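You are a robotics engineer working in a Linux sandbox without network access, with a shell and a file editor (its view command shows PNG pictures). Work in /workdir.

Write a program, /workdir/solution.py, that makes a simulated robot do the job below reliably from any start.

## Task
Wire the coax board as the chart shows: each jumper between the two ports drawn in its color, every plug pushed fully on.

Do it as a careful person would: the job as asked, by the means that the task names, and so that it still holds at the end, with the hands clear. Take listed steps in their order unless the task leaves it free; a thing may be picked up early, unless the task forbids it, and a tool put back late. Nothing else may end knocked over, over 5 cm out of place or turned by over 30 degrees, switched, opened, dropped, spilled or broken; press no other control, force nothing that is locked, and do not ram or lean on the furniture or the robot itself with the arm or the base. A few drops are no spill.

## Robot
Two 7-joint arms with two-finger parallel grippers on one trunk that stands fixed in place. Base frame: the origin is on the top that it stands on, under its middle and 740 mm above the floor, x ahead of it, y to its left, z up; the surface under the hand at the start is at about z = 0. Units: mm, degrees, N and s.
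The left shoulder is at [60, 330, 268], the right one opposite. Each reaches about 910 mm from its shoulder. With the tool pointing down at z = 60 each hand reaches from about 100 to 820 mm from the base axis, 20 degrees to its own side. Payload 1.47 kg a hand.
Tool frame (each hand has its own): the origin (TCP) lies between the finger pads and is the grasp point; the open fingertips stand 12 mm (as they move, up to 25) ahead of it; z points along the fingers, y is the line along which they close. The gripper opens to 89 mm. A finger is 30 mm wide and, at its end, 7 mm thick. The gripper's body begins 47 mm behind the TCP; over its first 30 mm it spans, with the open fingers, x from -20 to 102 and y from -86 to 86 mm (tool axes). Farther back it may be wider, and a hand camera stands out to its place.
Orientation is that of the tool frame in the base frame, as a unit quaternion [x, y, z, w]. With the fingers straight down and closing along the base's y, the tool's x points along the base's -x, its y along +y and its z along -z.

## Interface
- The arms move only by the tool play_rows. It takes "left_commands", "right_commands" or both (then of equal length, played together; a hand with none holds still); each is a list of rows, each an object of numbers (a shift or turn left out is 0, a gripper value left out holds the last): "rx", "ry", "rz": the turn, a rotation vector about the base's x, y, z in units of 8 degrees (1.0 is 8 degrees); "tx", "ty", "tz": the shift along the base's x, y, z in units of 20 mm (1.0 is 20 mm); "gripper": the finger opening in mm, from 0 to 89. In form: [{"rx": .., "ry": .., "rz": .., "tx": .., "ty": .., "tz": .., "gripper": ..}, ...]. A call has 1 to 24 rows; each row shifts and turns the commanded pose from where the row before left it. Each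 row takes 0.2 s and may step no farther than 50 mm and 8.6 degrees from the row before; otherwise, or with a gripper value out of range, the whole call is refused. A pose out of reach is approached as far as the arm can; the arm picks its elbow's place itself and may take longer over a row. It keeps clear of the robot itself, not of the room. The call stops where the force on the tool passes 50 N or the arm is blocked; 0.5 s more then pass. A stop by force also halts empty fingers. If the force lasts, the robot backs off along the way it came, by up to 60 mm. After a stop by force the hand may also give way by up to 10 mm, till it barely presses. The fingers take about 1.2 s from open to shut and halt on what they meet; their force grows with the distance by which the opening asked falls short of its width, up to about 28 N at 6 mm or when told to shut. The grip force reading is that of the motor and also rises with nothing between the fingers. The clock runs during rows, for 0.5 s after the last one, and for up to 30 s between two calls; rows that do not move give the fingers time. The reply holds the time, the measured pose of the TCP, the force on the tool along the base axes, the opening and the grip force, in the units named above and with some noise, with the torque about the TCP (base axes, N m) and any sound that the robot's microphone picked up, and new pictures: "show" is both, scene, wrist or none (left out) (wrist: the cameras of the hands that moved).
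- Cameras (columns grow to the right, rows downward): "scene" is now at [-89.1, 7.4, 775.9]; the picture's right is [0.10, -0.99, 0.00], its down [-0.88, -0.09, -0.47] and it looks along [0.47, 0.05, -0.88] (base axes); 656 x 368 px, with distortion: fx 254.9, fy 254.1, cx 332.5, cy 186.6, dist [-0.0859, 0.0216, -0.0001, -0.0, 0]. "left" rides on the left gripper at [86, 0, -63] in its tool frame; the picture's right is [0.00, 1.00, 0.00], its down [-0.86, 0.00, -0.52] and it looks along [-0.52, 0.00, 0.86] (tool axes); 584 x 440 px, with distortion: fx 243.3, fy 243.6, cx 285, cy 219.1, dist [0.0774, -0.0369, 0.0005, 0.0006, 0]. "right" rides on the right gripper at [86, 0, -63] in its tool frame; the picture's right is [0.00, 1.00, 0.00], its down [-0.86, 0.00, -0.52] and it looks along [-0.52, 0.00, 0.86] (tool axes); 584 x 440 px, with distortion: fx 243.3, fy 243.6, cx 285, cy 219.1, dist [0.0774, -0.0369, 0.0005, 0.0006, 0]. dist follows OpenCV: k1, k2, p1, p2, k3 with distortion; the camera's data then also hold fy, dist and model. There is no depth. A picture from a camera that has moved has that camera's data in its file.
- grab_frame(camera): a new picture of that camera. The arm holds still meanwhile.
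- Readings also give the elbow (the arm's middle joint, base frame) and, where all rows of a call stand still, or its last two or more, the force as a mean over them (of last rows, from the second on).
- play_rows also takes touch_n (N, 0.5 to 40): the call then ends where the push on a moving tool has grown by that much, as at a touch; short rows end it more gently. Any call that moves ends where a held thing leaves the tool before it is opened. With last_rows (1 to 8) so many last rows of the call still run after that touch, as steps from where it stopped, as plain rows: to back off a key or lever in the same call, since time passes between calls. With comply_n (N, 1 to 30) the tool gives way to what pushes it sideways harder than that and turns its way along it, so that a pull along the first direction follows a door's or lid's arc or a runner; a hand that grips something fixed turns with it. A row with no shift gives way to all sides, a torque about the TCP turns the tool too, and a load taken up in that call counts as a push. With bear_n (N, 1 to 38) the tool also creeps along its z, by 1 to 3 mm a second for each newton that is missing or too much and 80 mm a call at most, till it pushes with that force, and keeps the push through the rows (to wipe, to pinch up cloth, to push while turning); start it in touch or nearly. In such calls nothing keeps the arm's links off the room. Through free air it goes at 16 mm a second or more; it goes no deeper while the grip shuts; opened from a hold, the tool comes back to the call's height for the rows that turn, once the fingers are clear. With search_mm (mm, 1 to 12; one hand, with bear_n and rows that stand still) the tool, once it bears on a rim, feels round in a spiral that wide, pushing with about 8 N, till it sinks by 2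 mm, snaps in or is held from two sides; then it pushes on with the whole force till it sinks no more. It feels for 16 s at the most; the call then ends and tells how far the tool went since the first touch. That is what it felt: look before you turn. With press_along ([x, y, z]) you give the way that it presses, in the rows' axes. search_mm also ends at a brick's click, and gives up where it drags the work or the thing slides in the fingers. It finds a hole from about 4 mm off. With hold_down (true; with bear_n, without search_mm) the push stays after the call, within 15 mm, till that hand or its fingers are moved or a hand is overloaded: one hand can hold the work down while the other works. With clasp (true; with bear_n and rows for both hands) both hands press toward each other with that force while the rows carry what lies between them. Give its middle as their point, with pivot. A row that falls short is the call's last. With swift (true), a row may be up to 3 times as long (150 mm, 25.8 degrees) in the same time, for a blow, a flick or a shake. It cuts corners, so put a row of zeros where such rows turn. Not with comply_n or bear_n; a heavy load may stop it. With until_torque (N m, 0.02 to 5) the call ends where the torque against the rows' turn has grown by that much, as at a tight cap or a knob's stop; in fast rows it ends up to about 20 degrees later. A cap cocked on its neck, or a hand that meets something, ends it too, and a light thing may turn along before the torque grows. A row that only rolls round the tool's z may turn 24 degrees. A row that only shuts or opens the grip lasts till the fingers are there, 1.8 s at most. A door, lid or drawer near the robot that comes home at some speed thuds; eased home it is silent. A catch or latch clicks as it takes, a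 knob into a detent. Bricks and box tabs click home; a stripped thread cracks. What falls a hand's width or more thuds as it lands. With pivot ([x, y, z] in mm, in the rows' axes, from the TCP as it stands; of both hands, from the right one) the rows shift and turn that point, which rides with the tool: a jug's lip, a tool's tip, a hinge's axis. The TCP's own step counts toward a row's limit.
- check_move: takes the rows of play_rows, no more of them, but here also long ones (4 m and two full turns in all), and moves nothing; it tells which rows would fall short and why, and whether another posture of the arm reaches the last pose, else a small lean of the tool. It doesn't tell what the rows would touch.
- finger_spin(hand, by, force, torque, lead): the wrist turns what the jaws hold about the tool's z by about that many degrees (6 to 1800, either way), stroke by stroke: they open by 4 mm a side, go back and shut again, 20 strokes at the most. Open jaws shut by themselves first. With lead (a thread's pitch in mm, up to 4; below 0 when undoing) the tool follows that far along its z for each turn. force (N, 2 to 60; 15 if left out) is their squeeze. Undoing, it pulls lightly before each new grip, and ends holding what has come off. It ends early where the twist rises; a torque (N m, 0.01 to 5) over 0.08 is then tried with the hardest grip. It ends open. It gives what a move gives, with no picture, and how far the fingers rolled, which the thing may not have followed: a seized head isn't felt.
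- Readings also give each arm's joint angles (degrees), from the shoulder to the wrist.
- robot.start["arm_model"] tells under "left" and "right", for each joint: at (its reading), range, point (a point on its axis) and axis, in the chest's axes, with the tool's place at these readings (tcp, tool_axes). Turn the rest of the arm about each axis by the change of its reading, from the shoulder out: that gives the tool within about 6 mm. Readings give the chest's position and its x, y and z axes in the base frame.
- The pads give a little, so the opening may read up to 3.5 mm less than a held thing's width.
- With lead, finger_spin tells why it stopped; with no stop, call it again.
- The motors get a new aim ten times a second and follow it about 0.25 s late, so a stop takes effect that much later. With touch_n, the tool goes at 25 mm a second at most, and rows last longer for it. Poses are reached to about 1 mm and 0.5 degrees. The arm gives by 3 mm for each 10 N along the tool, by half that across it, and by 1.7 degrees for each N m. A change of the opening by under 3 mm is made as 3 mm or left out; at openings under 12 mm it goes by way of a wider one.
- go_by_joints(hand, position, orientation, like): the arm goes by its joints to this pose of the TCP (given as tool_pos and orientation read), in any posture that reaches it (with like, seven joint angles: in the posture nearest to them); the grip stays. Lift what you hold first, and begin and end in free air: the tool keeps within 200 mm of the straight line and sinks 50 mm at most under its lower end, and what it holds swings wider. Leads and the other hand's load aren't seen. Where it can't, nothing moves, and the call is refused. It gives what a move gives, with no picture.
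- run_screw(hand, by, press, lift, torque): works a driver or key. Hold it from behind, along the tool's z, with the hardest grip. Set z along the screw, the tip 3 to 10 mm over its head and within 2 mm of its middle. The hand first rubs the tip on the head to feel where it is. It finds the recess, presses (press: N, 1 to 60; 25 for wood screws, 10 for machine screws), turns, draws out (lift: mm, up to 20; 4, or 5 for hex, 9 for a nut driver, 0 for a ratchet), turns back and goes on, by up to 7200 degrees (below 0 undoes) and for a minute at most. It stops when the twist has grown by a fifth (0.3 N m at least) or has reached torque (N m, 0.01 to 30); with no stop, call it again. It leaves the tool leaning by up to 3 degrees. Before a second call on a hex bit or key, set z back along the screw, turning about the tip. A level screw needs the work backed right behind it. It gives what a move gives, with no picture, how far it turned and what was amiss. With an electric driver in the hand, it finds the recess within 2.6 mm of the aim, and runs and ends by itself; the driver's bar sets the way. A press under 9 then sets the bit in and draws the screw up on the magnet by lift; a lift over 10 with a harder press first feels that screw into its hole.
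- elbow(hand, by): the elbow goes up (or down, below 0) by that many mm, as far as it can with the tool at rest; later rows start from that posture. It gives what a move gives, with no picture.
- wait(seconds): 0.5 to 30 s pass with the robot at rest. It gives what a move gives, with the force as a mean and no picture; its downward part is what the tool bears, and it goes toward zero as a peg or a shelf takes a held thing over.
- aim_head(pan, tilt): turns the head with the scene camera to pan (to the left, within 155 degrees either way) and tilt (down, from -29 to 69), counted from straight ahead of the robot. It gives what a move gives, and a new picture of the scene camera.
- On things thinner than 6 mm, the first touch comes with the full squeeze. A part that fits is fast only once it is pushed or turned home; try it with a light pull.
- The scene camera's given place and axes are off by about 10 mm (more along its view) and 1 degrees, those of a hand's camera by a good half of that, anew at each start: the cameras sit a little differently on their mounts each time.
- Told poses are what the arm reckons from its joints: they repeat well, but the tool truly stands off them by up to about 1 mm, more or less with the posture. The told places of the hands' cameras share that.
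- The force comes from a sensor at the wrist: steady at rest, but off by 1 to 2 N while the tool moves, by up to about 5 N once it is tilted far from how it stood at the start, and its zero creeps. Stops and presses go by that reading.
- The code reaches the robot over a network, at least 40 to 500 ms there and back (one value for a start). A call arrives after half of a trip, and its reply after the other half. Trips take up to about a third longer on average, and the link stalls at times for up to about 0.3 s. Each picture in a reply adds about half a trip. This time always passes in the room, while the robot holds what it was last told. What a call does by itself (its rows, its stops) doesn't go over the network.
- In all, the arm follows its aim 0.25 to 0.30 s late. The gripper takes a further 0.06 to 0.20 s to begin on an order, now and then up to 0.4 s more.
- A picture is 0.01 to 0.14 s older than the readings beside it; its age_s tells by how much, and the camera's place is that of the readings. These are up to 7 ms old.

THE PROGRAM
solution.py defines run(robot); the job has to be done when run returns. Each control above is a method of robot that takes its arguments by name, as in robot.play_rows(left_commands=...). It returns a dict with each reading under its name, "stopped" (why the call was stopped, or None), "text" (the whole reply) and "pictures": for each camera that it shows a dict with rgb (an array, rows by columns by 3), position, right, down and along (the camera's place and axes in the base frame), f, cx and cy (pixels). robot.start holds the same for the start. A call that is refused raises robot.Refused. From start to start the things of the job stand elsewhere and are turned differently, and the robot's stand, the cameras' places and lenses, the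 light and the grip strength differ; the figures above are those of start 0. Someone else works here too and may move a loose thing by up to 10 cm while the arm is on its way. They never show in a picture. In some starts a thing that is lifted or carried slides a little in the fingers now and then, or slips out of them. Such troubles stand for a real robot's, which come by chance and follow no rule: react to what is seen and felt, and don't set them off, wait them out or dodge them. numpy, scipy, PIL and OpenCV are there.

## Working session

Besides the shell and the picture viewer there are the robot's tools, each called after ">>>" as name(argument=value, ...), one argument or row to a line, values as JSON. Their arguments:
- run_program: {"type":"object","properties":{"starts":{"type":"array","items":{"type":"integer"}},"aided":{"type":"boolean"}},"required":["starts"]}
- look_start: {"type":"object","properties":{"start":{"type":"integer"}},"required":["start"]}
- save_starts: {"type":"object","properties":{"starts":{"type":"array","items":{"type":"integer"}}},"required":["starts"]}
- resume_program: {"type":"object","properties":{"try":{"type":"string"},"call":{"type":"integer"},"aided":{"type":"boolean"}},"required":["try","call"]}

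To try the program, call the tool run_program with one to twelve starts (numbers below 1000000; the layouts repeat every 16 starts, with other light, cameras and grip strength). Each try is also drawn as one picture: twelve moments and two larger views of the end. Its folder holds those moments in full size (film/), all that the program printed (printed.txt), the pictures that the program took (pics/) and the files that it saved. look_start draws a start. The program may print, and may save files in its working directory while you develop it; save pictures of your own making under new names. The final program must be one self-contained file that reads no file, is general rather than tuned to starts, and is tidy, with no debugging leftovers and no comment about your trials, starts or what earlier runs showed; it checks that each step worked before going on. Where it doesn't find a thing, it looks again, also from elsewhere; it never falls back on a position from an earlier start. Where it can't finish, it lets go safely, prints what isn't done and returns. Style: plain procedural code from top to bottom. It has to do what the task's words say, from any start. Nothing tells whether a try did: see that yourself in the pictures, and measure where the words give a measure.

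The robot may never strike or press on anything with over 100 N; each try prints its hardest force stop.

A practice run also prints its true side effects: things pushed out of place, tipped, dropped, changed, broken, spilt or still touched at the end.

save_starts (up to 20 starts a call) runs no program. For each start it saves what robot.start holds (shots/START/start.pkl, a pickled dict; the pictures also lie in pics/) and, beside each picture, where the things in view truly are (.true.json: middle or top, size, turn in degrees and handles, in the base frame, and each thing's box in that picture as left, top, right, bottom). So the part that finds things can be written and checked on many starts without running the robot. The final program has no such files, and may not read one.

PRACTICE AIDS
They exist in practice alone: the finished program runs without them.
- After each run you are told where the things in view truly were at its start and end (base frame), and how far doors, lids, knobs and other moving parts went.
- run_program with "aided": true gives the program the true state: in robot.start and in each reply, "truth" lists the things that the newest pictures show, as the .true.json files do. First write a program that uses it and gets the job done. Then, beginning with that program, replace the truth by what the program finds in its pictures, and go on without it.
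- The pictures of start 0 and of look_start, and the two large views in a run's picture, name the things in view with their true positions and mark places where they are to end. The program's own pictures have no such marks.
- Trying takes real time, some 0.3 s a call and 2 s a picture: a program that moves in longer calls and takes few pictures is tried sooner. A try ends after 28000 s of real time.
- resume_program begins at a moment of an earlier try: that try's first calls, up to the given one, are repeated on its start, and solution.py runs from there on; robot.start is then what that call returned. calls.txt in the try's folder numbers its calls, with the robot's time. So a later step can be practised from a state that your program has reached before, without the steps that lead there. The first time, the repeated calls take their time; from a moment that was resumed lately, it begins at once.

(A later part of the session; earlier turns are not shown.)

>>> run_program(
  starts=[48,49,53,54,55,57,58,59,60,61,62,63],
  aided=true,
)

```text
start 48: the program ran to its end; ended at 9732 s after 3048 calls; force stops 0; side effects: none; picture: runs/018_start48/film.png
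truly, at the start (base frame, mm): orange coax jumper middle [111.0, -65.0, 3.0]; orange coax plug middle [119.0, 41.0, 7.0], turned 60.0 degrees; orange coax plug middle [165.0, 27.0, 7.0], turned 13.0 degrees; white coax jumper middle [653.0, 476.0, 3.0]; white coax plug middle [585.0, 394.0, 7.0], turned -17.0 degrees; white coax plug middle [628.0, 373.0, 7.0], turned 148.0 degrees; red coax jumper middle [399.0, 529.0, 3.0]; red coax plug middle [343.0, 438.0, 7.0], turned 1.0 degrees; red coax plug middle [389.0, 423.0, 7.0], turned 155.0 degrees; blue coax jumper middle [166.0, -159.0, 3.0]; blue coax plug middle [169.0, -52.0, 7.0], turned 29.0 degrees; blue coax plug middle [215.0, -64.0, 7.0], turned -4.0 degrees; green coax jumper middle [779.0, 264.0, 3.0]; green coax plug middle [691.0, 205.0, 7.0], turned -34.0 degrees; wiring chart middle [565.0, -26.0, 133.0], turned -131.0 degrees
truly, at the end (base frame, mm): orange coax jumper middle [550.0, 301.0, 120.0]; orange coax plug middle [544.0, 219.0, 59.0], turned 18.0 degrees; orange coax plug middle [463.0, 318.0, 60.0], turned -30.0 degrees; white coax jumper middle [380.0, 252.0, 152.0]; white coax plug middle [400.0, 255.0, 59.0], turned -122.0 degrees; white coax plug middle [337.0, 193.0, 60.0], turned 97.0 degrees; red coax jumper middle [251.0, 217.0, 27.0]; red coax plug middle [330.0, 115.0, 30.0], turned -120.0 degrees; red coax plug middle [196.0, 134.0, 22.0], turned 14.0 degrees; blue coax jumper middle [384.0, 84.0, 104.0]; blue coax plug middle [276.0, 131.0, 59.0], turned -28.0 degrees; blue coax plug middle [470.0, 144.0, 59.0], turned -42.0 degrees; green coax jumper middle [336.0, 129.0, 136.0]; green coax plug middle [403.0, 78.0, 59.0], turned 160.0 degrees; green coax plug middle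 [245.0, 101.0, 59.0], turned -147.0 degrees; wiring chart middle [565.0, -26.0, 133.0], turned -131.0 degrees
white jumper: the plug does not go on splitter IN
white jumper: the plug does not go on splitter IN
red jumper: the arm was stopped: stopped in row 19 (right hand): the held thing left the tool; the commanded pose is now the measured one
red jumper: the hanging plug could not be taken
red jumper: the hanging plug could not be taken
red jumper: the hanging plug could not be taken
red jumper: the jumper was not found or could not be taken
red jumper: the jumper was not found or could not be taken
red jumper: the jumper was not found or could not be taken
red jumper: the jumper was not found or could not be taken
red jumper: the jumper was not found or could not be taken
red jumper: the jumper was not found or could not be taken
red jumper: the jumper was not found or could not be taken
red jumper: the jumper was not found or could not be taken
red jumper: the jumper was not found or could not be taken
red jumper: the jumper was not found or could not be taken
red jumper: the jumper was not found or could not be taken
red jumper: the jumper was not found or could not be taken
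red jumper: the jumper was not found or could not be taken
red jumper: the jumper was not found or could not be taken
red jumper: the jumper was not found or could not be taken
red jumper: the jumper was not found or could not be taken
red jumper: the jumper was not found or could not be taken
red jumper: the jumper was not found or could not be taken
red jumper: the jumper was not found or could not be taken
red jumper: the jumper was not found or could not be taken
Not done: red

start 49: the program ran to its end; ended at 1086 s after 396 calls; force stops 0; side effects: none; picture: runs/018_start49/film.png
truly, at the start (base frame, mm): orange coax jumper middle [138.0, -124.0, 3.0]; orange coax plug middle [135.0, -18.0, 7.0], turned 65.0 degrees; orange coax plug middle [182.0, -27.0, 7.0], turned 18.0 degrees; white coax jumper middle [370.0, 595.0, 3.0]; white coax plug middle [298.0, 516.0, 7.0], turned -20.0 degrees; white coax plug middle [340.0, 493.0, 7.0], turned 145.0 degrees; red coax jumper middle [185.0, 658.0, 3.0]; red coax plug middle [222.0, 558.0, 7.0], turned 53.0 degrees; red coax plug middle [262.0, 584.0, 7.0], turned -153.0 degrees; blue coax jumper middle [323.0, -101.0, 3.0]; blue coax plug middle [347.0, 3.0, 7.0], turned 17.0 degrees; blue coax plug middle [390.0, -18.0, 7.0], turned -15.0 degrees; green coax jumper middle [537.0, 581.0, 3.0]; green coax plug middle [469.0, 499.0, 7.0], turned -17.0 degrees; green coax plug middle [512.0, 478.0, 7.0], turned 148.0 degrees; wiring chart middle [587.0, 195.0, 133.0], turned -94.0 degrees
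truly, at the end (base frame, mm): orange coax jumper middle [310.0, 447.0, 71.0]; orange coax plug middle [380.0, 391.0, 60.0], turned -88.0 degrees; orange coax plug middle [252.0, 403.0, 59.0], turned 23.0 degrees; white coax jumper middle [305.0, 275.0, 104.0]; white coax plug middle [252.0, 313.0, 59.0], turned 76.0 degrees; white coax plug middle [252.0, 225.0, 59.0], turned -90.0 degrees; red coax jumper middle [329.0, 210.0, 82.0]; red coax plug middle [380.0, 143.0, 59.0], turned 88.0 degrees; red coax plug middle [252.0, 182.0, 59.0], turned -101.0 degrees; blue coax jumper middle [282.0, 238.0, 91.0]; blue coax plug middle [380.0, 284.0, 59.0], turned -103.0 degrees; blue coax plug middle [252.0, 138.0, 59.0], turned 33.0 degrees; green coax jumper middle [330.0, 139.0, 150.0]; green coax plug middle [380.0, 190.0, 59.0], turned 112.0 degrees; green coax plug middle [252.0, 94.0, 59.0], turned -98.0 degrees
white jumper: the jumper slipped from the hand
All jumpers are wired as the chart shows.

start 53: the program ran to its end; ended at 1005 s after 376 calls; force stops 0; side effects: none; picture: runs/018_start53/film.png
truly, at the start (base frame, mm): orange coax jumper middle [116.0, -35.0, 3.0]; orange coax plug middle [107.0, 72.0, 7.0], turned 68.0 degrees; orange coax plug middle [155.0, 64.0, 7.0], turned 22.0 degrees; white coax jumper middle [345.0, 617.0, 3.0]; white coax plug middle [290.0, 526.0, 7.0], turned -9.0 degrees; red coax jumper middle [76.0, 583.0, 3.0]; red coax plug middle [104.0, 480.0, 7.0], turned 47.0 degrees; red coax plug middle [146.0, 502.0, 7.0], turned -159.0 degrees; blue coax jumper middle [458.0, -78.0, 3.0]; blue coax plug middle [389.0, 3.0, 7.0], turned 42.0 degrees; blue coax plug middle [431.0, 26.0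, 7.0], turned 37.0 degrees; green coax jumper middle [543.0, 565.0, 3.0]; green coax plug middle [518.0, 462.0, 7.0], turned 9.0 degrees; green coax plug middle [566.0, 461.0, 7.0], turned 174.0 degrees; wiring chart middle [602.0, 125.0, 133.0], turned -96.0 degrees
truly, at the end (base frame, mm): orange coax jumper middle [325.0, 348.0, 99.0]; orange coax plug middle [252.0, 403.0, 59.0], turned 71.0 degrees; orange coax plug middle [380.0, 390.0, 59.0], turned -53.0 degrees; white coax jumper middle [310.0, 283.0, 107.0]; white coax plug middle [252.0, 313.0, 59.0], turned 108.0 degrees; white coax plug middle [252.0, 226.0, 59.0], turned -75.0 degrees; red coax jumper middle [316.0, 203.0, 84.0]; red coax plug middle [252.0, 182.0, 59.0], turned -83.0 degrees; red coax plug middle [380.0, 143.0, 59.0], turned 113.0 degrees; blue coax jumper middle [283.0, 236.0, 88.0]; blue coax plug middle [380.0, 284.0, 59.0], turned -53.0 degrees; blue coax plug middle [252.0, 138.0, 59.0], turned 88.0 degrees; green coax jumper middle [329.0, 144.0, 151.0]; green coax plug middle [380.0, 190.0, 59.0], turned 118.0 degrees; green coax plug middle [252.0, 94.0, 59.0], turned -102.0 degrees
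All jumpers are wired as the chart shows.

start 54: the program ran to its end; ended at 1073 s after 391 calls; force stops 0; side effects: none; picture: runs/018_start54/film.png
truly, at the start (base frame, mm): orange coax jumper middle [93.0, -100.0, 3.0]; orange coax plug middle [102.0, 6.0, 7.0], turned 59.0 degrees; orange coax plug middle [148.0, -9.0, 7.0], turned 12.0 degrees; white coax jumper middle [341.0, 630.0, 4.0]; white coax plug middle [335.0, 522.0, 8.0], turned -91.0 degrees; white coax plug middle [354.0, 532.0, 7.0], turned 130.0 degrees; red coax jumper middle [317.0, 633.0, 6.0]; red coax plug middle [220.0, 588.0, 7.0], turned -47.0 degrees; red coax plug middle [265.0, 532.0, 7.0], turned -39.0 degrees; blue coax jumper middle [279.0, -79.0, 3.0]; blue coax plug middle [206.0, -1.0, 7.0], turned 73.0 degrees; blue coax plug middle [248.0, 23.0, 7.0], turned 41.0 degrees; green coax jumper middle [546.0, 587.0, 3.0]; green coax plug middle [506.0, 488.0, 7.0], turned 0.0 degrees; green coax plug middle [553.0, 481.0, 7.0], turned 166.0 degrees; wiring chart middle [603.0, 228.0, 133.0], turned -93.0 degrees
truly, at the end (base frame, mm): orange coax jumper middle [326.0, 343.0, 111.0]; orange coax plug middle [253.0, 403.0, 60.0], turned 74.0 degrees; orange coax plug middle [380.0, 390.0, 59.0], turned -68.0 degrees; white coax jumper middle [309.0, 268.0, 85.0]; white coax plug middle [252.0, 313.0, 59.0], turned 57.0 degrees; white coax plug middle [252.0, 225.0, 59.0], turned -65.0 degrees; red coax jumper middle [304.0, 121.0, 88.0]; red coax plug middle [380.0, 143.0, 59.0], turned 6.0 degrees; red coax plug middle [252.0, 182.0, 59.0], turned -86.0 degrees; blue coax jumper middle [283.0, 235.0, 84.0]; blue coax plug middle [380.0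, 284.0, 59.0], turned -55.0 degrees; blue coax plug middle [252.0, 138.0, 59.0], turned 93.0 degrees; green coax jumper middle [312.0, 160.0, 151.0]; green coax plug middle [379.0, 190.0, 59.0], turned 114.0 degrees; green coax plug middle [252.0, 94.0, 59.0], turned -104.0 degrees
All jumpers are wired as the chart shows.

start 55: the program ran to its end; ended at 1159 s after 425 calls; force stops 2, the hardest at 62 N; side effects: none; picture: runs/018_start55/film.png
truly, at the start (base frame, mm): orange coax jumper middle [139.0, -68.0, 3.0]; orange coax plug middle [105.0, 35.0, 7.0], turned 21.0 degrees; orange coax plug middle [150.0, 34.0, 7.0], turned 172.0 degrees; white coax jumper middle [367.0, 596.0, 3.0]; white coax plug middle [302.0, 511.0, 7.0], turned -15.0 degrees; white coax plug middle [346.0, 492.0, 7.0], turned 150.0 degrees; blue coax jumper middle [236.0, -91.0, 3.0]; blue coax plug middle [220.0, 10.0, 7.0], turned -2.0 degrees; blue coax plug middle [263.0, 16.0, 7.0], turned 11.0 degrees; green coax jumper middle [544.0, 588.0, 3.0]; green coax plug middle [466.0, 516.0, 7.0], turned -24.0 degrees; green coax plug middle [506.0, 489.0, 7.0], turned 141.0 degrees; wiring chart middle [579.0, 195.0, 133.0], turned -85.0 degrees
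truly, at the end (base frame, mm): orange coax jumper middle [325.0, 440.0, 86.0]; orange coax plug middle [252.0, 403.0, 59.0], turned -163.0 degrees; orange coax plug middle [380.0, 390.0, 59.0], turned -90.0 degrees; white coax jumper middle [195.0, 266.0, 93.0]; white coax plug middle [252.0, 226.0, 59.0], turned -78.0 degrees; white coax plug middle [252.0, 313.0, 59.0], turned 138.0 degrees; red coax jumper middle [321.0, 113.0, 111.0]; red coax plug middle [380.0, 143.0, 59.0], turned 114.0 degrees; red coax plug middle [252.0, 182.0, 59.0], turned -110.0 degrees; blue coax jumper middle [327.0, 206.0, 88.0]; blue coax plug middle [252.0, 138.0, 59.0], turned 86.0 degrees; blue coax plug middle [380.0, 284.0, 59.0], turned -77.0 degrees; green coax jumper middle [283.0, 171.0, 86.0]; green coax plug middle [252.0, 93.0, 59.0], turned -87.0 degrees; green coax plug middle [380.0, 190.0, 59.0], turned 133.0 degrees
white jumper: the arm was stopped: stopped in row 7 (left hand): the arm was blocked; the commanded pose is now the measured one
white jumper: the arm was stopped: stopped in row 5 (left hand): the force on the tool passed its limit at 62 N (the readings are from after the stop); the commanded pose is now the measured one
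white jumper: the arm was stopped: stopped in row 6 (left hand): the force on the tool passed its limit at 53 N (the readings are from after the stop); the commanded pose is now the measured one
All jumpers are wired as the chart shows.

start 57: the program ran to its end; ended at 1024 s after 370 calls; force stops 0; side effects: none; picture: runs/018_start57/film.png
truly, at the start (base frame, mm): orange coax jumper middle [178.0, -95.0, 3.0]; orange coax plug middle [221.0, 2.0, 7.0], turned 40.0 degrees; orange coax plug middle [260.0, -27.0, 7.0], turned -7.0 degrees; white coax jumper middle [395.0, 589.0, 4.0]; white coax plug middle [332.0, 504.0, 7.0], turned -22.0 degrees; white coax plug middle [375.0, 484.0, 7.0], turned -23.0 degrees; red coax jumper middle [213.0, 616.0, 3.0]; red coax plug middle [171.0, 518.0, 7.0], turned 9.0 degrees; red coax plug middle [218.0, 509.0, 7.0], turned 163.0 degrees; blue coax jumper middle [304.0, -123.0, 3.0]; blue coax plug middle [334.0, -20.0, 7.0], turned 14.0 degrees; blue coax plug middle [376.0, -44.0, 7.0], turned -19.0 degrees; green coax jumper middle [430.0, 643.0, 3.0]; green coax plug middle [417.0, 537.0, 7.0], turned 14.0 degrees; green coax plug middle [465.0, 543.0, 7.0], turned -178.0 degrees; wiring chart middle [650.0, 148.0, 133.0], turned -87.0 degrees
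truly, at the end (base frame, mm): orange coax jumper middle [356.0, 353.0, 77.0]; orange coax plug middle [302.0, 403.0, 59.0], turned -48.0 degrees; orange coax plug middle [430.0, 390.0, 59.0], turned 79.0 degrees; white coax jumper middle [333.0, 282.0, 151.0]; white coax plug middle [302.0, 313.0, 59.0], turned 131.0 degrees; white coax plug middle [302.0, 226.0, 59.0], turned -94.0 degrees; red coax jumper middle [378.0, 155.0, 151.0]; red coax plug middle [430.0, 143.0, 59.0], turned 112.0 degrees; red coax plug middle [302.0, 181.0, 59.0], turned -92.0 degrees; blue coax jumper middle [402.0, 178.0, 89.0]; blue coax plug middle [302.0, 138.0, 59.0], turned 73.0 degrees; blue coax plug middle [430.0, 283.0, 59.0], turned -91.0 degrees; green coax jumper middle [386.0, 135.0, 147.0]; green coax plug middle [430.0, 190.0, 59.0], turned 122.0 degrees; green coax plug middle [302.0, 94.0, 59.0], turned -95.0 degrees
All jumpers are wired as the chart shows.

start 58: the program ran to its end; ended at 973 s after 368 calls; force stops 0; side effects: none; picture: runs/018_start58/film.png
truly, at the start (base frame, mm): orange coax jumper middle [188.0, -10.0, 3.0]; orange coax plug middle [158.0, 92.0, 7.0], turned 80.0 degrees; orange coax plug middle [206.0, 95.0, 7.0], turned 33.0 degrees; white coax jumper middle [351.0, 587.0, 5.0]; white coax plug middle [348.0, 481.0, 7.0], turned 9.0 degrees; white coax plug middle [390.0, 489.0, 7.0], turned 11.0 degrees; red coax jumper middle [295.0, 578.0, 3.0]; red coax plug middle [263.0, 472.0, 7.0], turned 150.0 degrees; blue coax jumper middle [336.0, -117.0, 3.0]; blue coax plug middle [333.0, -10.0, 7.0], turned 31.0 degrees; blue coax plug middle [380.0, -20.0, 7.0], turned -1.0 degrees; green coax jumper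 middle [502.0, 574.0, 3.0]; green coax plug middle [482.0, 470.0, 7.0], turned 165.0 degrees; green coax plug middle [530.0, 470.0, 7.0], turned 176.0 degrees; wiring chart middle [635.0, 127.0, 133.0], turned -79.0 degrees
truly, at the end (base frame, mm): orange coax jumper middle [356.0, 434.0, 76.0]; orange coax plug middle [430.0, 390.0, 59.0], turned -50.0 degrees; orange coax plug middle [302.0, 403.0, 59.0], turned 94.0 degrees; white coax jumper middle [244.0, 265.0, 96.0]; white coax plug middle [302.0, 226.0, 59.0], turned -57.0 degrees; white coax plug middle [302.0, 313.0, 59.0], turned 128.0 degrees; red coax jumper middle [379.0, 171.0, 153.0]; red coax plug middle [430.0, 143.0, 59.0], turned 129.0 degrees; red coax plug middle [302.0, 182.0, 59.0], turned -108.0 degrees; blue coax jumper middle [327.0, 242.0, 104.0]; blue coax plug middle [430.0, 284.0, 59.0], turned -130.0 degrees; blue coax plug middle [302.0, 138.0, 59.0], turned 73.0 degrees; green coax jumper middle [334.0, 176.0, 107.0]; green coax plug middle [302.0, 94.0, 59.0], turned -99.0 degrees; green coax plug middle [430.0, 190.0, 59.0], turned 146.0 degrees
All jumpers are wired as the chart shows.

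start 59: the program ran to its end; ended at 1076 s after 373 calls; force stops 0; side effects: none; picture: runs/018_start59/film.png
truly, at the start (base frame, mm): orange coax jumper middle [177.0, -45.0, 5.0]; orange coax plug middle [100.0, 29.0, 7.0], turned 36.0 degrees; orange coax plug middle [128.0, 46.0, 7.0], turned 38.0 degrees; white coax jumper middle [331.0, 626.0, 3.0]; white coax plug middle [303.0, 523.0, 7.0], turned 7.0 degrees; white coax plug middle [351.0, 521.0, 7.0], turned 173.0 degrees; red coax jumper middle [211.0, 581.0, 3.0]; red coax plug middle [136.0, 505.0, 7.0], turned -12.0 degrees; red coax plug middle [177.0, 480.0, 7.0], turned 142.0 degrees; blue coax jumper middle [234.0, -88.0, 5.0]; blue coax plug middle [269.0, 9.0, 7.0], turned 147.0 degrees; blue coax plug middle [312.0, -9.0, 7.0], turned 146.0 degrees; green coax jumper middle [579.0, 579.0, 3.0]; green coax plug middle [524.0, 488.0, 7.0], turned -9.0 degrees; green coax plug middle [569.0, 473.0, 7.0], turned 157.0 degrees; wiring chart middle [556.0, 151.0, 133.0], turned -100.0 degrees
truly, at the end (base frame, mm): orange coax jumper middle [311.0, 451.0, 109.0]; orange coax plug middle [252.0, 403.0, 59.0], turned -90.0 degrees; orange coax plug middle [380.0, 390.0, 59.0], turned 32.0 degrees; white coax jumper middle [195.0, 268.0, 94.0]; white coax plug middle [252.0, 226.0, 59.0], turned -73.0 degrees; white coax plug middle [252.0, 313.0, 59.0], turned 124.0 degrees; red coax jumper middle [321.0, 133.0, 149.0]; red coax plug middle [379.0, 142.0, 60.0], turned 121.0 degrees; red coax plug middle [253.0, 181.0, 60.0], turned -106.0 degrees; blue coax jumper middle [278.0, 241.0, 104.0]; blue coax plug middle [380.0, 284.0, 59.0], turned -129.0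 degrees; blue coax plug middle [252.0, 138.0, 59.0], turned 58.0 degrees; green coax jumper middle [333.0, 135.0, 149.0]; green coax plug middle [380.0, 190.0, 59.0], turned 115.0 degrees; green coax plug middle [252.0, 94.0, 59.0], turned -102.0 degrees
All jumpers are wired as the chart shows.

start 60: the program ran to its end; ended at 949 s after 369 calls; force stops 0; side effects: none; picture: runs/018_start60/film.png
truly, at the start (base frame, mm): orange coax jumper middle [75.0, -138.0, 3.0]; orange coax plug middle [107.0, -37.0, 7.0], turned 46.0 degrees; orange coax plug middle [149.0, -61.0, 7.0], turned -1.0 degrees; white coax jumper middle [244.0, 592.0, 3.0]; white coax plug middle [261.0, 487.0, 7.0], turned 32.0 degrees; white coax plug middle [306.0, 505.0, 7.0], turned -163.0 degrees; red coax jumper middle [65.0, 586.0, 3.0]; red coax plug middle [67.0, 480.0, 7.0], turned 34.0 degrees; red coax plug middle [114.0, 491.0, 7.0], turned -172.0 degrees; blue coax jumper middle [415.0, -126.0, 3.0]; blue coax plug middle [368.0, -30.0, 7.0], turned 56.0 degrees; blue coax plug middle [414.0, -19.0, 7.0], turned 24.0 degrees; green coax jumper middle [409.0, 588.0, 3.0]; green coax plug middle [373.0, 488.0, 7.0], turned 2.0 degrees; green coax plug middle [420.0, 482.0, 7.0], turned 168.0 degrees; wiring chart middle [562.0, 281.0, 133.0], turned -94.0 degrees
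truly, at the end (base frame, mm): orange coax jumper middle [261.0, 441.0, 71.0]; orange coax plug middle [330.0, 390.0, 59.0], turned -116.0 degrees; orange coax plug middle [202.0, 403.0, 59.0], turned 51.0 degrees; white coax jumper middle [256.0, 272.0, 80.0]; white coax plug middle [202.0, 313.0, 59.0], turned 99.0 degrees; white coax plug middle [202.0, 226.0, 59.0], turned -78.0 degrees; red coax jumper middle [283.0, 211.0, 86.0]; red coax plug middle [330.0, 144.0, 59.0], turned 127.0 degrees; red coax plug middle [202.0, 182.0, 59.0], turned 154.0 degrees; blue coax jumper middle [290.0, 184.0, 101.0]; blue coax plug middle [202.0, 138.0, 59.0], turned 89.0 degrees; blue coax plug middle [330.0, 284.0, 59.0], turned -136.0 degrees; green coax jumper middle [232.0, 175.0, 109.0]; green coax plug middle [202.0, 94.0, 59.0], turned -75.0 degrees; green coax plug middle [330.0, 190.0, 59.0], turned 123.0 degrees
All jumpers are wired as the chart shows.

start 61: the program ran to its end; ended at 1067 s after 392 calls; force stops 0; side effects: none; picture: runs/018_start61/film.png
truly, at the start (base frame, mm): orange coax jumper middle [212.0, -40.0, 3.0]; orange coax plug middle [146.0, 43.0, 7.0], turned 102.0 degrees; orange coax plug middle [189.0, 64.0, 7.0], turned 56.0 degrees; white coax jumper middle [351.0, 589.0, 3.0]; white coax plug middle [332.0, 484.0, 7.0], turned 12.0 degrees; white coax plug middle [380.0, 487.0, 7.0], turned 178.0 degrees; red coax jumper middle [224.0, 655.0, 3.0]; red coax plug middle [223.0, 548.0, 7.0], turned 32.0 degrees; red coax plug middle [270.0, 559.0, 7.0], turned -174.0 degrees; blue coax jumper middle [434.0, -145.0, 3.0]; blue coax plug middle [373.0, -57.0, 7.0], turned 65.0 degrees; blue coax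 plug middle [417.0, -39.0, 7.0], turned 33.0 degrees; green coax jumper middle [445.0, 589.0, 3.0]; green coax plug middle [416.0, 487.0, 7.0], turned 6.0 degrees; green coax plug middle [464.0, 484.0, 7.0], turned 172.0 degrees; wiring chart middle [655.0, 304.0, 133.0], turned -89.0 degrees
truly, at the end (base frame, mm): orange coax jumper middle [376.0, 449.0, 113.0]; orange coax plug middle [302.0, 403.0, 59.0], turned 75.0 degrees; orange coax plug middle [430.0, 390.0, 59.0], turned -82.0 degrees; white coax jumper middle [358.0, 282.0, 107.0]; white coax plug middle [302.0, 313.0, 59.0], turned 130.0 degrees; white coax plug middle [302.0, 225.0, 59.0], turned -86.0 degrees; red coax jumper middle [361.0, 195.0, 67.0]; red coax plug middle [302.0, 182.0, 59.0], turned -87.0 degrees; red coax plug middle [430.0, 143.0, 59.0], turned 136.0 degrees; blue coax jumper middle [332.0, 237.0, 90.0]; blue coax plug middle [430.0, 284.0, 59.0], turned -98.0 degrees; blue coax plug middle [302.0, 138.0, 59.0], turned 30.0 degrees; green coax jumper middle [332.0, 173.0, 103.0]; green coax plug middle [302.0, 94.0, 59.0], turned -88.0 degrees; green coax plug middle [430.0, 190.0, 59.0], turned 137.0 degrees
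red jumper: the plug does not go on splitter 1
All jumpers are wired as the chart shows.

start 62: the program ran to its end; ended at 923 s after 358 calls; force stops 0; side effects: none; picture: runs/018_start62/film.png
truly, at the start (base frame, mm): orange coax jumper middle [119.0, -43.0, 3.0]; orange coax plug middle [78.0, 55.0, 7.0], turned 86.0 degrees; orange coax plug middle [125.0, 63.0, 7.0], turned 40.0 degrees; white coax jumper middle [314.0, 601.0, 4.0]; white coax plug middle [283.0, 498.0, 7.0], turned 176.0 degrees; white coax plug middle [331.0, 496.0, 7.0], turned 175.0 degrees; red coax jumper middle [70.0, 605.0, 3.0]; red coax plug middle [97.0, 502.0, 7.0], turned 47.0 degrees; red coax plug middle [139.0, 524.0, 7.0], turned -159.0 degrees; blue coax jumper middle [468.0, -93.0, 3.0]; blue coax plug middle [397.0, -12.0, 7.0], turned 72.0 degrees; blue coax plug middle [439.0, 11.0, 7.0], turned 39.0 degrees; green coax jumper middle [352.0, 678.0, 3.0]; green coax plug middle [322.0, 576.0, 7.0], turned 5.0 degrees; green coax plug middle [370.0, 573.0, 7.0], turned 171.0 degrees; wiring chart middle [573.0, 381.0, 133.0], turned -91.0 degrees
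truly, at the end (base frame, mm): orange coax jumper middle [330.0, 345.0, 108.0]; orange coax plug middle [253.0, 403.0, 60.0], turned 71.0 degrees; orange coax plug middle [380.0, 390.0, 59.0], turned -56.0 degrees; white coax jumper middle [194.0, 267.0, 106.0]; white coax plug middle [252.0, 226.0, 59.0], turned -51.0 degrees; white coax plug middle [252.0, 314.0, 59.0], turned 118.0 degrees; red coax jumper middle [312.0, 206.0, 86.0]; red coax plug middle [252.0, 182.0, 59.0], turned -69.0 degrees; red coax plug middle [380.0, 143.0, 59.0], turned 107.0 degrees; blue coax jumper middle [351.0, 179.0, 86.0]; blue coax plug middle [252.0, 138.0, 59.0], turned 87.0 degrees; blue coax plug middle [380.0, 284.0, 59.0], turned -75.0 degrees; green coax jumper middle [328.0, 141.0, 151.0]; green coax plug middle [380.0, 190.0, 59.0], turned 116.0 degrees; green coax plug middle [252.0, 94.0, 59.0], turned -103.0 degrees
All jumpers are wired as the chart shows.

start 63: the program ran to its end; ended at 1053 s after 359 calls; force stops 0; side effects: none; picture: runs/018_start63/film.png
truly, at the start (base frame, mm): orange coax jumper middle [93.0, -115.0, 3.0]; orange coax plug middle [107.0, -9.0, 7.0], turned 56.0 degrees; orange coax plug middle [152.0, -26.0, 7.0], turned 9.0 degrees; white coax jumper middle [346.0, 614.0, 3.0]; white coax plug middle [296.0, 520.0, 7.0], turned -6.0 degrees; white coax plug middle [342.0, 507.0, 7.0], turned 160.0 degrees; blue coax jumper middle [430.0, -73.0, 3.0]; blue coax plug middle [348.0, -4.0, 7.0], turned 80.0 degrees; blue coax plug middle [386.0, 25.0, 7.0], turned 48.0 degrees; green coax jumper middle [477.0, 602.0, 3.0]; green coax plug middle [403.0, 526.0, 7.0], turned -22.0 degrees; green coax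 plug middle [444.0, 501.0, 7.0], turned 143.0 degrees; wiring chart middle [619.0, 335.0, 133.0], turned -95.0 degrees
truly, at the end (base frame, mm): orange coax jumper middle [310.0, 439.0, 81.0]; orange coax plug middle [380.0, 390.0, 59.0], turned -80.0 degrees; orange coax plug middle [252.0, 403.0, 59.0], turned 24.0 degrees; white coax jumper middle [191.0, 267.0, 101.0]; white coax plug middle [252.0, 226.0, 59.0], turned -39.0 degrees; white coax plug middle [252.0, 313.0, 59.0], turned 104.0 degrees; red coax jumper middle [329.0, 167.0, 153.0]; red coax plug middle [381.0, 143.0, 59.0], turned 109.0 degrees; red coax plug middle [252.0, 181.0, 59.0], turned -97.0 degrees; blue coax jumper middle [279.0, 237.0, 103.0]; blue coax plug middle [380.0, 284.0, 59.0], turned -50.0 degrees; blue coax plug middle [252.0, 138.0, 59.0], turned 90.0 degrees; green coax jumper middle [284.0, 174.0, 104.0]; green coax plug middle [252.0, 94.0, 59.0], turned -88.0 degrees; green coax plug middle [380.0, 190.0, 59.0], turned 134.0 degrees
All jumpers are wired as the chart shows.
```

```bash
cd /workdir; cat dev/notes.sh; cat dev/vt.py; cat dev/t14.py; grep -n -v "elbow" runs/018_start48/notes.txt | cut -c1-260 | sed -n 1,75p
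```

```text
grep -v -e elbow -e "play_rows stopped.*it sank" /workdir/runs/$1/notes.txt | sed 's/np.float[0-9]*//g;s/array//g;s/  */ /g;s/\(\.[0-9]\)[0-9][0-9][0-9]*/\1/g' | cut -c1-${2:-190}
from m import *
# vt.py RUN c0 c1 cols scale [tags]
L=LOGof(sys.argv[1]); a,b=int(sys.argv[2]),int(sys.argv[3]); tags=sys.argv[6].split(',') if len(sys.argv)>6 else ['']
P=[(k,p) for k,p in enumerate(L['pics']) if a<=p['call']<=b and any(p['tag'].startswith(t) for t in tags)]
cv2.imwrite('/workdir/dev/a.png',mont([lab(u8(p['rgb']),f"{k} c{p['call']} {p['cam'][0]} {p['tag']}") for k,p in P],int(sys.argv[4]),float(sys.argv[5]))); print(len(P))
for k,p in P:
    if p['tag'].startswith(('pushed','over')): print(k,[(t['name'][0],t['centre'],t.get('tilt')) for t in p['truth'] or [] if 'plug' in t['name'] and t['centre'][2]>20 and length(np.array(t['centre'])-p['now'][p['cam']+'_tool_pos'])<45])
from m import *
L=LOGof(sys.argv[1])
for c,name,k,r in L['replies']:
    if int(sys.argv[2])<=c<=int(sys.argv[3]) and name!='grab_frame':
        bot.now=r; h=sys.argv[4]
        print(c,name,{a:b for a,b in k.items() if a not in('press_along','like','position','orientation')},np.round(pose_of(h),1),'F',r[h+'_contact_force'],'w',r[h+'_width'],r[h+'_finger_force'],(r['stopped'] or '')[:60],r.get('heard'))
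2:[6 14s] board 1.0831594 [381.11 147.17 -45.  ] [395.25 155.66 -45.  ]
3:[8 19s] chart 0.59781194 [493.76  28.74 -42.  ] {'green': [0, 9], 'blue': [1, 11], 'red': [2, 8], 'white': [3, 4], 'orange': [6, 12]}
4:[15 38s] cal [399.74 164.7  -44.99] [ 2.61 -1.2   1.38] [ 0.31  0.83 -0.06]
7:[26 70s] cal [398.58 164.14 -45.  ] [ 5.84 -5.19 -5.28] [-0.42 -0.3  -0.5 ]
11:[41 119s] close orange [(array([118.62,  40.99,   7.19]), array([-0.28, -0.96, -0.02]), np.float32(1.0), np.float64(1.0)), (array([164.66,  26.83,   7.07]), array([-0.28, -0.96, -0.01]), np.float32(1.0), np.float64(0.97))]
12:[43 125s] pregrasp 18 -106.24528639102577 0 [-0.28  0.07  0.  ] 1.0 1.0 (np.float32(0.0007237863), array([-0.,  0.,  0.]))
13:[46 130s] picked 0.32567765503686985 14.8 28.3
14:[53 149s] hang right [172.36 -19.17  97.32] [188.    69.2  423.7  -99.84 -25.03  -0.23] [(array([159.55, -22.04, 106.5 ]), array([ 0.06, -0.04,  1.  ]), np.float32(0.93), np.float64(0.93))]
15:[53 149s] near -50 10.009133127000597
16:[55 152s] hang3 [0.13 0.12 0.04] [ 0.05 -0.05  1.  ] 0.9233414 0.9281045751633987
17:[57 157s] took 13.6 27.7
18:[68 187s] hang left [171.86 -20.    97.99] [183.2  -82.9  384.   -79.75  25.08   0.12] [(array([182.2 , -25.54, 109.39]), array([-0.08,  0.08,  0.99]), np.float32(0.95), np.float64(0.99))]
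19:[68 187s] near 50 20.758697297837998
20:[70 191s] hang3 [-0.08 -0.24 -0.47] [-0.07  0.1   0.99] 0.95701706 0.9607843137254902
21:[72 196s] took 14.5 27.7
23:[75 201s] ports [463.71 325.4   73.93  80.    38.21   0.  ] [545.09 212.87  74.16 -95.    37.85   0.  ]
24:[80 212s] play_rows stopped: stopped in row 3 (left hand): it sank and bears again, or is held from two sides; the commanded pose is now the measured one heard: None
25:[80 220s] push left 28 5 [462.09 313.    38.26] [80.29 39.11  0.77] 13.9 None [0.2, -4.0, -11.4]
26:[83 222s] play_rows stopped: stopped in row 3 (left hand): it sank and bears again, or is held from two sides; the commanded pose is now the measured one heard: snap
27:[83 233s] push left 28 9 [464.08 324.65  38.98] [80.15 40.63  1.2 ] 13.9 snap [2.3, 9.8, -10.1]
28:[86 235s] play_rows stopped: stopped in row 3 (right hand): it sank and bears again, or is held from two sides; the commanded pose is now the measured one heard: snap
29:[86 242s] push right 28 5 [544.6  218.5   39.54] [-93.62  38.12   1.92] 13.6 snap [-0.9, -0.7, -6.8]
33:[105 294s] close white [(array([584.51, 392.98,   8.28]), array([0.45, 0.89, 0.02]), np.float32(0.61), np.float64(0.61))]
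34:[108 305s] pregrasp 18 63.163336509117215 0 [ 0.33  0.75 -0.  ] 0.8723094 0.9411764705882353 (np.float32(0.0), array([ 0., -0.,  0.]))
35:[111 310s] picked -0.07872159678471391 14.8 27.6
36:[119 338s] hang right [172.38 -20.07  97.42] [187.7   67.1  421.8  -99.99 -24.67   0.11] [(array([163.36, -17.12, 100.44]), array([ 0.02, -0.06,  1.  ]), np.float32(0.56), np.float64(0.73))]
37:[119 338s] near -50 0.6336514916684892
38:[121 341s] hang3 [-0.02 -0.06  0.2 ] [ 0.02 -0.06  1.  ] -0.07717797 0.6666666666666666
39:[126 350s] hang right [163.36 -17.12 100.44] [187.7   67.1  421.8  -99.99 -24.67   0.11] [(array([163.72, -16.72, 100.33]), array([ 0.02, -0.04,  1.  ]), np.float32(0.76), np.float64(0.75))]
40:[126 350s] near 25 7.897621181276111
41:[129 358s] hang3 [ 0.28 -0.13  0.27] [ 0.02 -0.05  1.  ] 0.22058399 0.738562091503268
42:[131 363s] took 14.5 28.3
44:[144 398s] hang left [173.38 -19.1   95.98] [183.9  -82.4  382.3  -80.27  25.09   0.  ] [(array([209.27, -34.84, 115.29]), array([-0.14,  0.04,  0.99]), np.float32(0.79), np.float64(0.88))]
45:[144 398s] near 65 9.56786388821072
46:[146 402s] hang3 [ 0.   -0.01 -0.03] [-0.14  0.04  0.99] -0.42113256 0.6339869281045751
47:[151 414s] hang left [209.27 -34.84 115.29] [183.9  -82.4  382.3  -80.27  25.09   0.  ] [(array([209.03, -35.23, 115.28]), array([-0.12,  0.08,  0.99]), np.float32(0.71), np.float64(0.91))]
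48:[151 414s] near -25 11.823701646592884
49:[154 424s] hang3 [-0.3  -0.07 -0.06] [-0.12  0.09  0.99] 0.54657936 0.7581699346405228
50:[156 428s] took 14.5 28.3
51:[159 436s] ports [400.09 262.18  74.46  80.    38.06   0.  ] [339.42 186.87  74.15 -80.    38.06   0.  ]
52:[164 446s] play_rows stopped: stopped in row 3 (left hand): it sank and bears again, or is held from two sides; the commanded pose is now the measured one heard: snap
53:[164 454s] push left 28 5 [399.86 258.    42.16] [80.26 39.86  1.22] 13.9 snap [1.2, 4.3, -10.4]
54:[167 456s] play_rows stopped: stopped in row 3 (right hand): it sank and bears again, or is held from two sides; the commanded pose is now the measured one heard: None
55:[167 464s] push right 28 5 [338.06 195.53  44.44] [-78.83  39.6    2.04] 13.6 None [-0.6, -1.5, -1.0]
56:[169 482s] push right 38 1 [338.   195.39  44.2 ] [-77.58  39.34   2.21] 13.6 None [0.0, 0.0, -0.2]
57:c
58:[174 505s] push right 38 1 [335.63 181.94  56.2 ] [-78.87  33.72  -1.89] 6.0 None [-2.9, -6.4, -7.7]
59:[175 505s] TROUBLE white jumper the plug does not go on splitter IN ['go_on', 'wire', 'push_on']
60:[183 529s] play_rows stopped: None heard: pop
62:[188 547s] ports [396.26 261.85  74.46 110.    38.06   0.  ] [341.18 187.31  74.49 -65.    38.     0.  ]
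63:[193 557s] play_rows stopped: stopped in row 3 (left hand): it sank and bears again, or is held from two sides; the commanded pose is now the measured one heard: snap
64:[193 564s] push left 28 5 [398.59 257.62  42.01] [109.86  39.47   1.34] 13.9 snap [0.1, 4.6, -10.3]
65:[196 566s] play_rows stopped: stopped in row 3 (right hand): it sank and bears again, or is held from two sides; the commanded pose is now the measured one heard: None
66:[196 580s] push right 28 5 [338.69 193.3   41.22] [-63.78  42.76   1.51] 13.6 None [0.9, -3.1, -1.9]
67:[198 598s] push right 38 1 [338.72 193.17  40.92] [-62.22  42.73   1.85] 13.6 None [0.1, -0.1, -0.3]
68:[203 621s] push right 38 1 [339.74 182.35  61.55] [-63.34  33.25  -1.02] 4.1 None [-0.4, -5.6, -3.5]
69:[204 621s] TROUBLE white jumper the plug does not go on splitter IN ['go_on', 'wire', 'push_on']
70:[213 651s] play_rows stopped: None heard: pop
72:[218 668s] ports [400.09 262.18  74.46  80.    38.06   0.  ] [ 331.22  194.29   74.49 -185.     38.      0.  ]
73:[223 679s] play_rows stopped: stopped in row 3 (left hand): it sank and bears again, or is held from two sides; the commanded pose is now the measured one heard: snap
74:[223 686s] push left 28 5 [399.83 257.77  41.85] [80.51 39.67  1.93] 13.6 snap [2.4, 4.0, -10.2]
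75:[226 688s] play_rows stopped: stopped in row 3 (right hand): it sank and bears again, or is held from two sides; the commanded pose is now the measured one heard: snap
76:[226 696s] push right 28 5 [339.12 194.16  36.64] [172.52  37.95  -3.06] 14.5 snap [-0.1, -1.0, -6.1]
80:[243 740s] close red [(array([387.99, 421.83,   8.1 ]), array([0.32, 0.95, 0.04]), np.float32(0.98), np.float64(0.98)), (array([342.65, 437.  ,   8.89]), array([0.32, 0.94, 0.06]), np.float32(0.97), np.float64(0.87))]
81:[245 743s] pregrasp 18 -108.95555985179584 0 [ 0.06 -0.02  0.  ] 0.90060884 0.8823529411764706 (np.float32(0.0051848004), array([ 0., -0.,  0.]))
82:[248 748s] picked -0.6870646909514022 14.8 27.7
84:[258 782s] hang right [171.26 -19.68  97.35] [186.5   66.   418.6   79.71  25.07  -0.29] []
86:[264 794s] hang right [171.26 -19.68  97.35] [186.6   66.   418.7   79.71  25.07  -0.29] [(array([151.24,  -3.03,  85.81]), array([ 0.04, -0.07,  1.  ]), np.float32(0.81), np.float64(0.98))]
87:[264 794s] near 25 12.490406778123646
88:[267 802s] hang3 [-0.29  0.18 -0.16] [ 0.04 -0.09  1.  ] 0.8174574 0.9411764705882353
89:[269 807s] took 13.6 27.9
90:[279 830s] hang left [171.18 -19.67  97.42] [182.9  -82.6  384.4  -79.42  25.     0.1 ] [(array([209.57, -43.85, 107.06]), array([-0.08, -0.  ,  1.  ]), np.float32(0.96), np.float64(0.94))]
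91:[279 830s] near 80 8.22911548614502
92:[281 832s] hang3 [ 0.02 -0.08  0.02] [-0.08  0.    1.  ] 0.9557069 0.9869281045751634
93:[283 837s] took 14.8 28.1
```

```bash
cd /workdir; sh dev/notes.sh 018_start48 200 | sed -n '72,100p'; for s in 49 53 54 55 57 58 59 60 61 62 63; do echo == $s; grep -E "\] push " runs/018_start$s/notes.txt | awk '{ $1="";$2="";$3=""; print}' | sed 's/\[[^]]*\] *\[[^]]*\]//' | tr '\n' ';' | sed 's/  */ /g;s/left/L/g;s/right/R/g;s/ 28 5//g;s/snap/s/g'; echo; grep -E "bare|cpu" runs/018_start$s/notes.txt | tr '\n' ' '; echo; done
```

```text
[314 926s] hang right [168.14 -27.76 106.15] [204.8 24.8 392.5 55.16 25.06 -0.07] []
[320 937s] hang right [168.14 -27.76 106.15] [204.8 24.8 392.5 55.16 25.06 -0.07] []
[326 948s] hang right [168.14 -27.76 106.15] [204.8 24.8 392.5 55.16 25.06 -0.07] []
[331 959s] hang right [168.14 -27.76 106.15] [204.8 24.8 392.5 55.16 25.06 -0.07] []
[331 959s] TROUBLE red jumper the hanging plug could not be taken ['go_on', 'wire', 'take_hanging']
[338 978s] hang right [186.89 -45.09 107.59] [197.9 17.9 394.1 80.16 25.03 0.23] []
[343 989s] hang right [186.89 -45.09 107.59] [197.9 17.9 394.1 80.16 25.03 0.23] []
[348 1002s] hang right [186.89 -45.09 107.59] [198. 17.9 394.1 80.16 25.03 0.23] []
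[353 1014s] hang right [186.89 -45.09 107.59] [197.9 17.9 394.1 80.16 25.03 0.23] []
[358 1027s] hang right [186.89 -45.09 107.59] [197.9 17.9 394.1 80.16 25.03 0.23] []
[363 1040s] hang right [186.89 -45.09 107.59] [198. 17.9 394.1 80.16 25.03 0.23] []
[363 1040s] TROUBLE red jumper the hanging plug could not be taken ['go_on', 'wire', 'take_hanging']
[370 1059s] hang right [162.2 -64.39 107.24] [199.1 -12.1 393.7 54.87 24.97 -0.19] []
[375 1069s] hang right [162.2 -64.39 107.24] [199.1 -12. 393.6 54.91 25.01 -0.03] []
[380 1078s] hang right [162.2 -64.39 107.24] [199.1 -12.1 393.7 54.87 24.97 -0.19] []
[385 1091s] hang right [162.2 -64.39 107.24] [199.1 -12. 393.7 54.87 24.97 -0.19] []
[390 1100s] hang right [162.2 -64.39 107.24] [199.1 -12. 393.7 54.87 24.97 -0.19] []
[395 1113s] hang right [162.2 -64.39 107.24] [199.1 -12. 393.6 54.87 24.97 -0.19] []
[395 1113s] TROUBLE red jumper the hanging plug could not be taken ['go_on', 'wire', 'take_hanging']
[440 1251s] TROUBLE red jumper the jumper was not found or could not be taken ['go_on', 'wire', 'pick_up']
[483 1391s] TROUBLE red jumper the jumper was not found or could not be taken ['go_on', 'wire', 'pick_up']
[530 1551s] TROUBLE red jumper the jumper was not found or could not be taken ['go_on', 'wire', 'pick_up']
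[577 1695s] TROUBLE red jumper the jumper was not found or could not be taken ['go_on', 'wire', 'pick_up']
[618 1807s] TROUBLE red jumper the jumper was not found or could not be taken ['go_on', 'wire', 'pick_up']
[665 1960s] TROUBLE red jumper the jumper was not found or could not be taken ['go_on', 'wire', 'pick_up']
[709 2114s] pick right ason)
<run_path>.Trouble: there is no clear way for the arm

[710 2121s] pick left ason)
== 49
 L 14.8 s [0.5, 0.6, -6.8]; R 14.8 s [0.4, -0.8, -7.0]; L 14.4 s [0.4, 0.7, -6.6]; R 14.8 s [0.3, -1.5, -6.6]; L 14.8 s [0.4, 0.5, -6.6]; R 14.4 s [0.4, -0.3, -7.6]; L 14.0 s [0.6, 0.4, -7.4]; R 14.8 s [0.5, -0.6, -7.1]; L 14.8 s [0.3, 0.4, -7.4]; R 14.4 s [0.3, -0.5, -7.6];
[393 1074s] bare [0. 0. 0. 0. 0. 2. 0. 2. 0. 0. 4. 0. 0.] [396 1086s] cpu 47 
== 53
 L 14.1 s [0.6, 1.0, -7.5]; R 14.8 s [0.4, -0.7, -8.3]; L 14.8 s [0.6, 0.6, -7.7]; R 14.1 None [-0.3, -0.4, -3.5]; R 38 1 14.1 s [0.8, 0.3, -3.0]; L 14.1 s [0.7, 0.5, -7.0]; R 14.1 s [0.2, -0.5, -8.1]; L 14.4 s [0.7, 0.2, -6.5]; R 14.1 None [-0.3, -1.6, -6.2]; R 38 1 14.1 s [0.7, 0.1, -1.5]; L 14.8 s [0.4, 0.5, -7.3]; R 14.4 None [0.1, -1.8, -3.4]; R 38 1 14.4 None [0.4, 0.1, -2.2]; R 38 1 6.8 s [1.3, -4.6, -7.2];
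[373 993s] bare [0. 0. 0. 0. 0. 2. 0. 1. 0. 0. 3. 0. 0.] [376 1005s] cpu 44 
== 54
 L 14.7 s [0.2, 0.3, -7.6]; R 14.7 s [0.2, -0.3, -6.5]; L 14.7 s [0.4, 0.4, -6.7]; R 14.5 s [-0.1, -1.3, -6.2]; L 14.7 s [0.7, 0.5, -7.6]; R 13.6 s [0.5, -0.6, -6.8]; L 14.5 s [0.8, 0.3, -7.7]; R 13.6 s [0.6, -0.6, -7.1]; L 14.7 s [-1.4, 0.2, -6.3]; R 14.7 s [0.3, -0.4, -6.7];
[388 1060s] bare [0. 0. 0. 0. 0. 2. 0. 2. 0. 0. 2. 0. 0.] [391 1073s] cpu 54 
== 55
 L 14.1 s [0.3, 0.7, -6.5]; R 14.7 s [0.4, -0.7, -8.2]; L 14.1 s [0.4, 0.2, -6.8]; R 14.1 s [0.4, -0.1, -6.7]; L 14.1 s [1.5, -0.4, -7.7]; R 14.7 s [0.4, -0.2, -7.7]; L 14.5 s [0.5, 0.5, -6.7]; R 14.1 s [0.4, -0.3, -7.0]; L 14.1 None [-0.9, 0.5, -5.6]; L 38 1 14.1 s [0.8, 0.2, -2.0]; R 13.7 s [0.9, -1.7, -7.2]; L 14.7 s [0.5, 0.6, -7.1]; R 14.7 s [0.3, -1.2, -8.2];
[365 988s] bare [0. 0. 0. 0. 0. 2. 2. 2. 0. 0. 2. 0. 0.] [422 1146s] bare [0. 0. 0. 0. 0. 2. 0. 2. 0. 0. 2. 0. 0.] [425 1158s] cpu 47 
== 57
 L 13.6 s [1.0, 0.1, -7.5]; R 13.6 s [0.1, -0.7, -7.0]; L 13.6 s [0.9, -0.6, -6.4]; R 14.8 s [0.5, -0.2, -7.4]; L 14.0 s [0.4, 0.8, -6.2]; R 14.0 s [0.1, -1.8, -6.2]; L 14.8 s [0.7, 0.7, -7.7]; R 14.8 s [0.4, -0.2, -7.4]; L 14.4 s [0.4, 0.4, -7.1]; R 14.4 s [0.5, -0.5, -7.5];
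[367 1011s] bare [0. 0. 0. 1. 1. 2. 0. 2. 0. 0. 3. 0. 0.] [370 1024s] cpu 41 
== 58
 L 14.0 s [0.4, 0.5, -6.2]; R 13.6 s [0.3, -0.1, -8.1]; L 14.0 s [0.5, 1.1, -8.0]; R 14.8 s [0.8, -0.5, -8.3]; L 14.0 s [-1.3, 0.7, -6.4]; R 14.8 s [0.3, -0.5, -6.8]; L 14.8 s [0.5, 0.4, -6.8]; R 14.8 s [0.4, -0.5, -7.2]; L 14.8 s [0.3, 0.6, -6.3]; R 14.4 s [0.5, -0.5, -6.2];
[365 961s] bare [0. 0. 0. 0. 0. 2. 0. 2. 0. 0. 2. 0. 0.] [368 973s] cpu 42 
== 59
 L 14.1 s [0.9, 0.8, -7.8]; R 14.1 s [0.2, -0.5, -7.7]; L 14.4 s [0.7, 0.7, -7.4]; R 13.5 None [-0.5, -0.4, -2.8]; R 38 1 14.1 s [1.4, 0.4, -3.9]; L 14.4 s [0.6, 1.0, -7.5]; R 14.7 s [-0.3, -1.4, -6.2]; L 14.7 s [0.4, 0.3, -6.7]; R 14.4 s [0.1, -0.2, -7.0]; L 14.7 s [0.5, 0.4, -6.9]; R 14.7 s [0.2, -0.3, -6.3];
[370 1063s] bare [0. 0. 0. 0. 0. 1. 0. 1. 0. 0. 2. 0. 0.] [373 1076s] cpu 42 
== 60
 L 14.5 s [0.7, 0.6, -6.9]; R 14.5 s [0.5, -0.4, -7.3]; L 14.7 s [0.6, 0.4, -7.8]; R 14.0 s [0.4, 0.0, -8.0]; L 14.5 s [0.0, 1.4, -7.1]; R 13.6 s [0.4, -0.3, -6.6]; L 14.5 s [0.9, -0.3, -7.2]; R 14.7 s [0.5, -1.7, -6.8]; L 14.5 s [1.2, -0.7, -7.8]; R 14.0 s [0.9, -0.5, -7.5];
[365 935s] bare [0. 0. 0. 0. 0. 1. 0. 1. 0. 0. 1. 0. 0.] [369 949s] cpu 42 
== 61
 L 14.8 s [0.6, 0.5, -6.8]; R 14.8 s [0.5, -0.7, -8.5]; L 14.0 s [0.5, 0.3, -7.2]; R 14.3 s [0.0, -1.1, -6.8]; L 14.3 None [-0.1, 0.2, -3.2]; L 38 1 14.3 s [0.4, -0.3, -2.8]; R 13.5 None [-0.2, -1.5, -3.5]; R 38 1 13.5 None [0.3, 0.0, -0.9]; R 38 1 3.6 None [1.9, -0.1, -3.4]; L 14.0 s [0.5, 0.4, -6.0]; R 13.5 s [0.8, -1.1, -7.9]; L 14.3 s [0.6, 0.3, -6.9]; R 14.8 s [0.5, -0.1, -6.4]; L 14.0 s [0.5, 0.6, -7.5]; R 13.5 s [0.4, -0.4, -7.4];
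[389 1055s] bare [0. 0. 0. 0. 0. 1. 0. 2. 0. 0. 3. 0. 0.] [392 1067s] cpu 40 
== 62
 L 14.4 s [0.5, 0.5, -6.2]; R 14.8 s [0.4, -0.3, -7.8]; L 14.8 None [-0.3, 1.3, -4.2]; L 38 1 14.8 s [0.4, 0.5, -3.5]; R 14.8 s [0.4, -0.2, -7.4]; L 14.4 s [0.7, 0.3, -7.3]; R 14.8 s [0.3, -0.7, -6.8]; L 14.4 s [0.8, 0.5, -8.0]; R 14.8 s [0.3, -0.1, -7.3]; L 14.8 s [0.1, 0.6, -7.7]; R 14.8 s [0.3, -0.4, -6.7];
[355 911s] bare [0. 0. 0. 0. 0. 2. 0. 1. 0. 0. 3. 0. 0.] [358 923s] cpu 43 
== 63
 L 14.8 s [0.4, 0.3, -7.1]; R 14.8 None [0.6, -1.8, -4.8]; R 38 1 14.8 s [0.1, -0.2, -3.0]; L 14.8 s [0.8, 0.6, -7.7]; R 14.4 s [0.5, -0.2, -7.9]; L 14.4 s [1.3, 1.3, -7.9]; R 14.4 s [0.4, -0.6, -7.9]; L 14.4 s [1.0, 0.7, -6.8]; R 14.1 s [0.2, -0.3, -6.4]; L 13.7 s [0.3, 0.1, -5.9]; R 13.7 s [0.5, -0.3, -6.3];
[356 1040s] bare [0. 0. 0. 0. 0. 2. 0. 2. 0. 0. 2. 0. 0.] [359 1053s] cpu 39 
```

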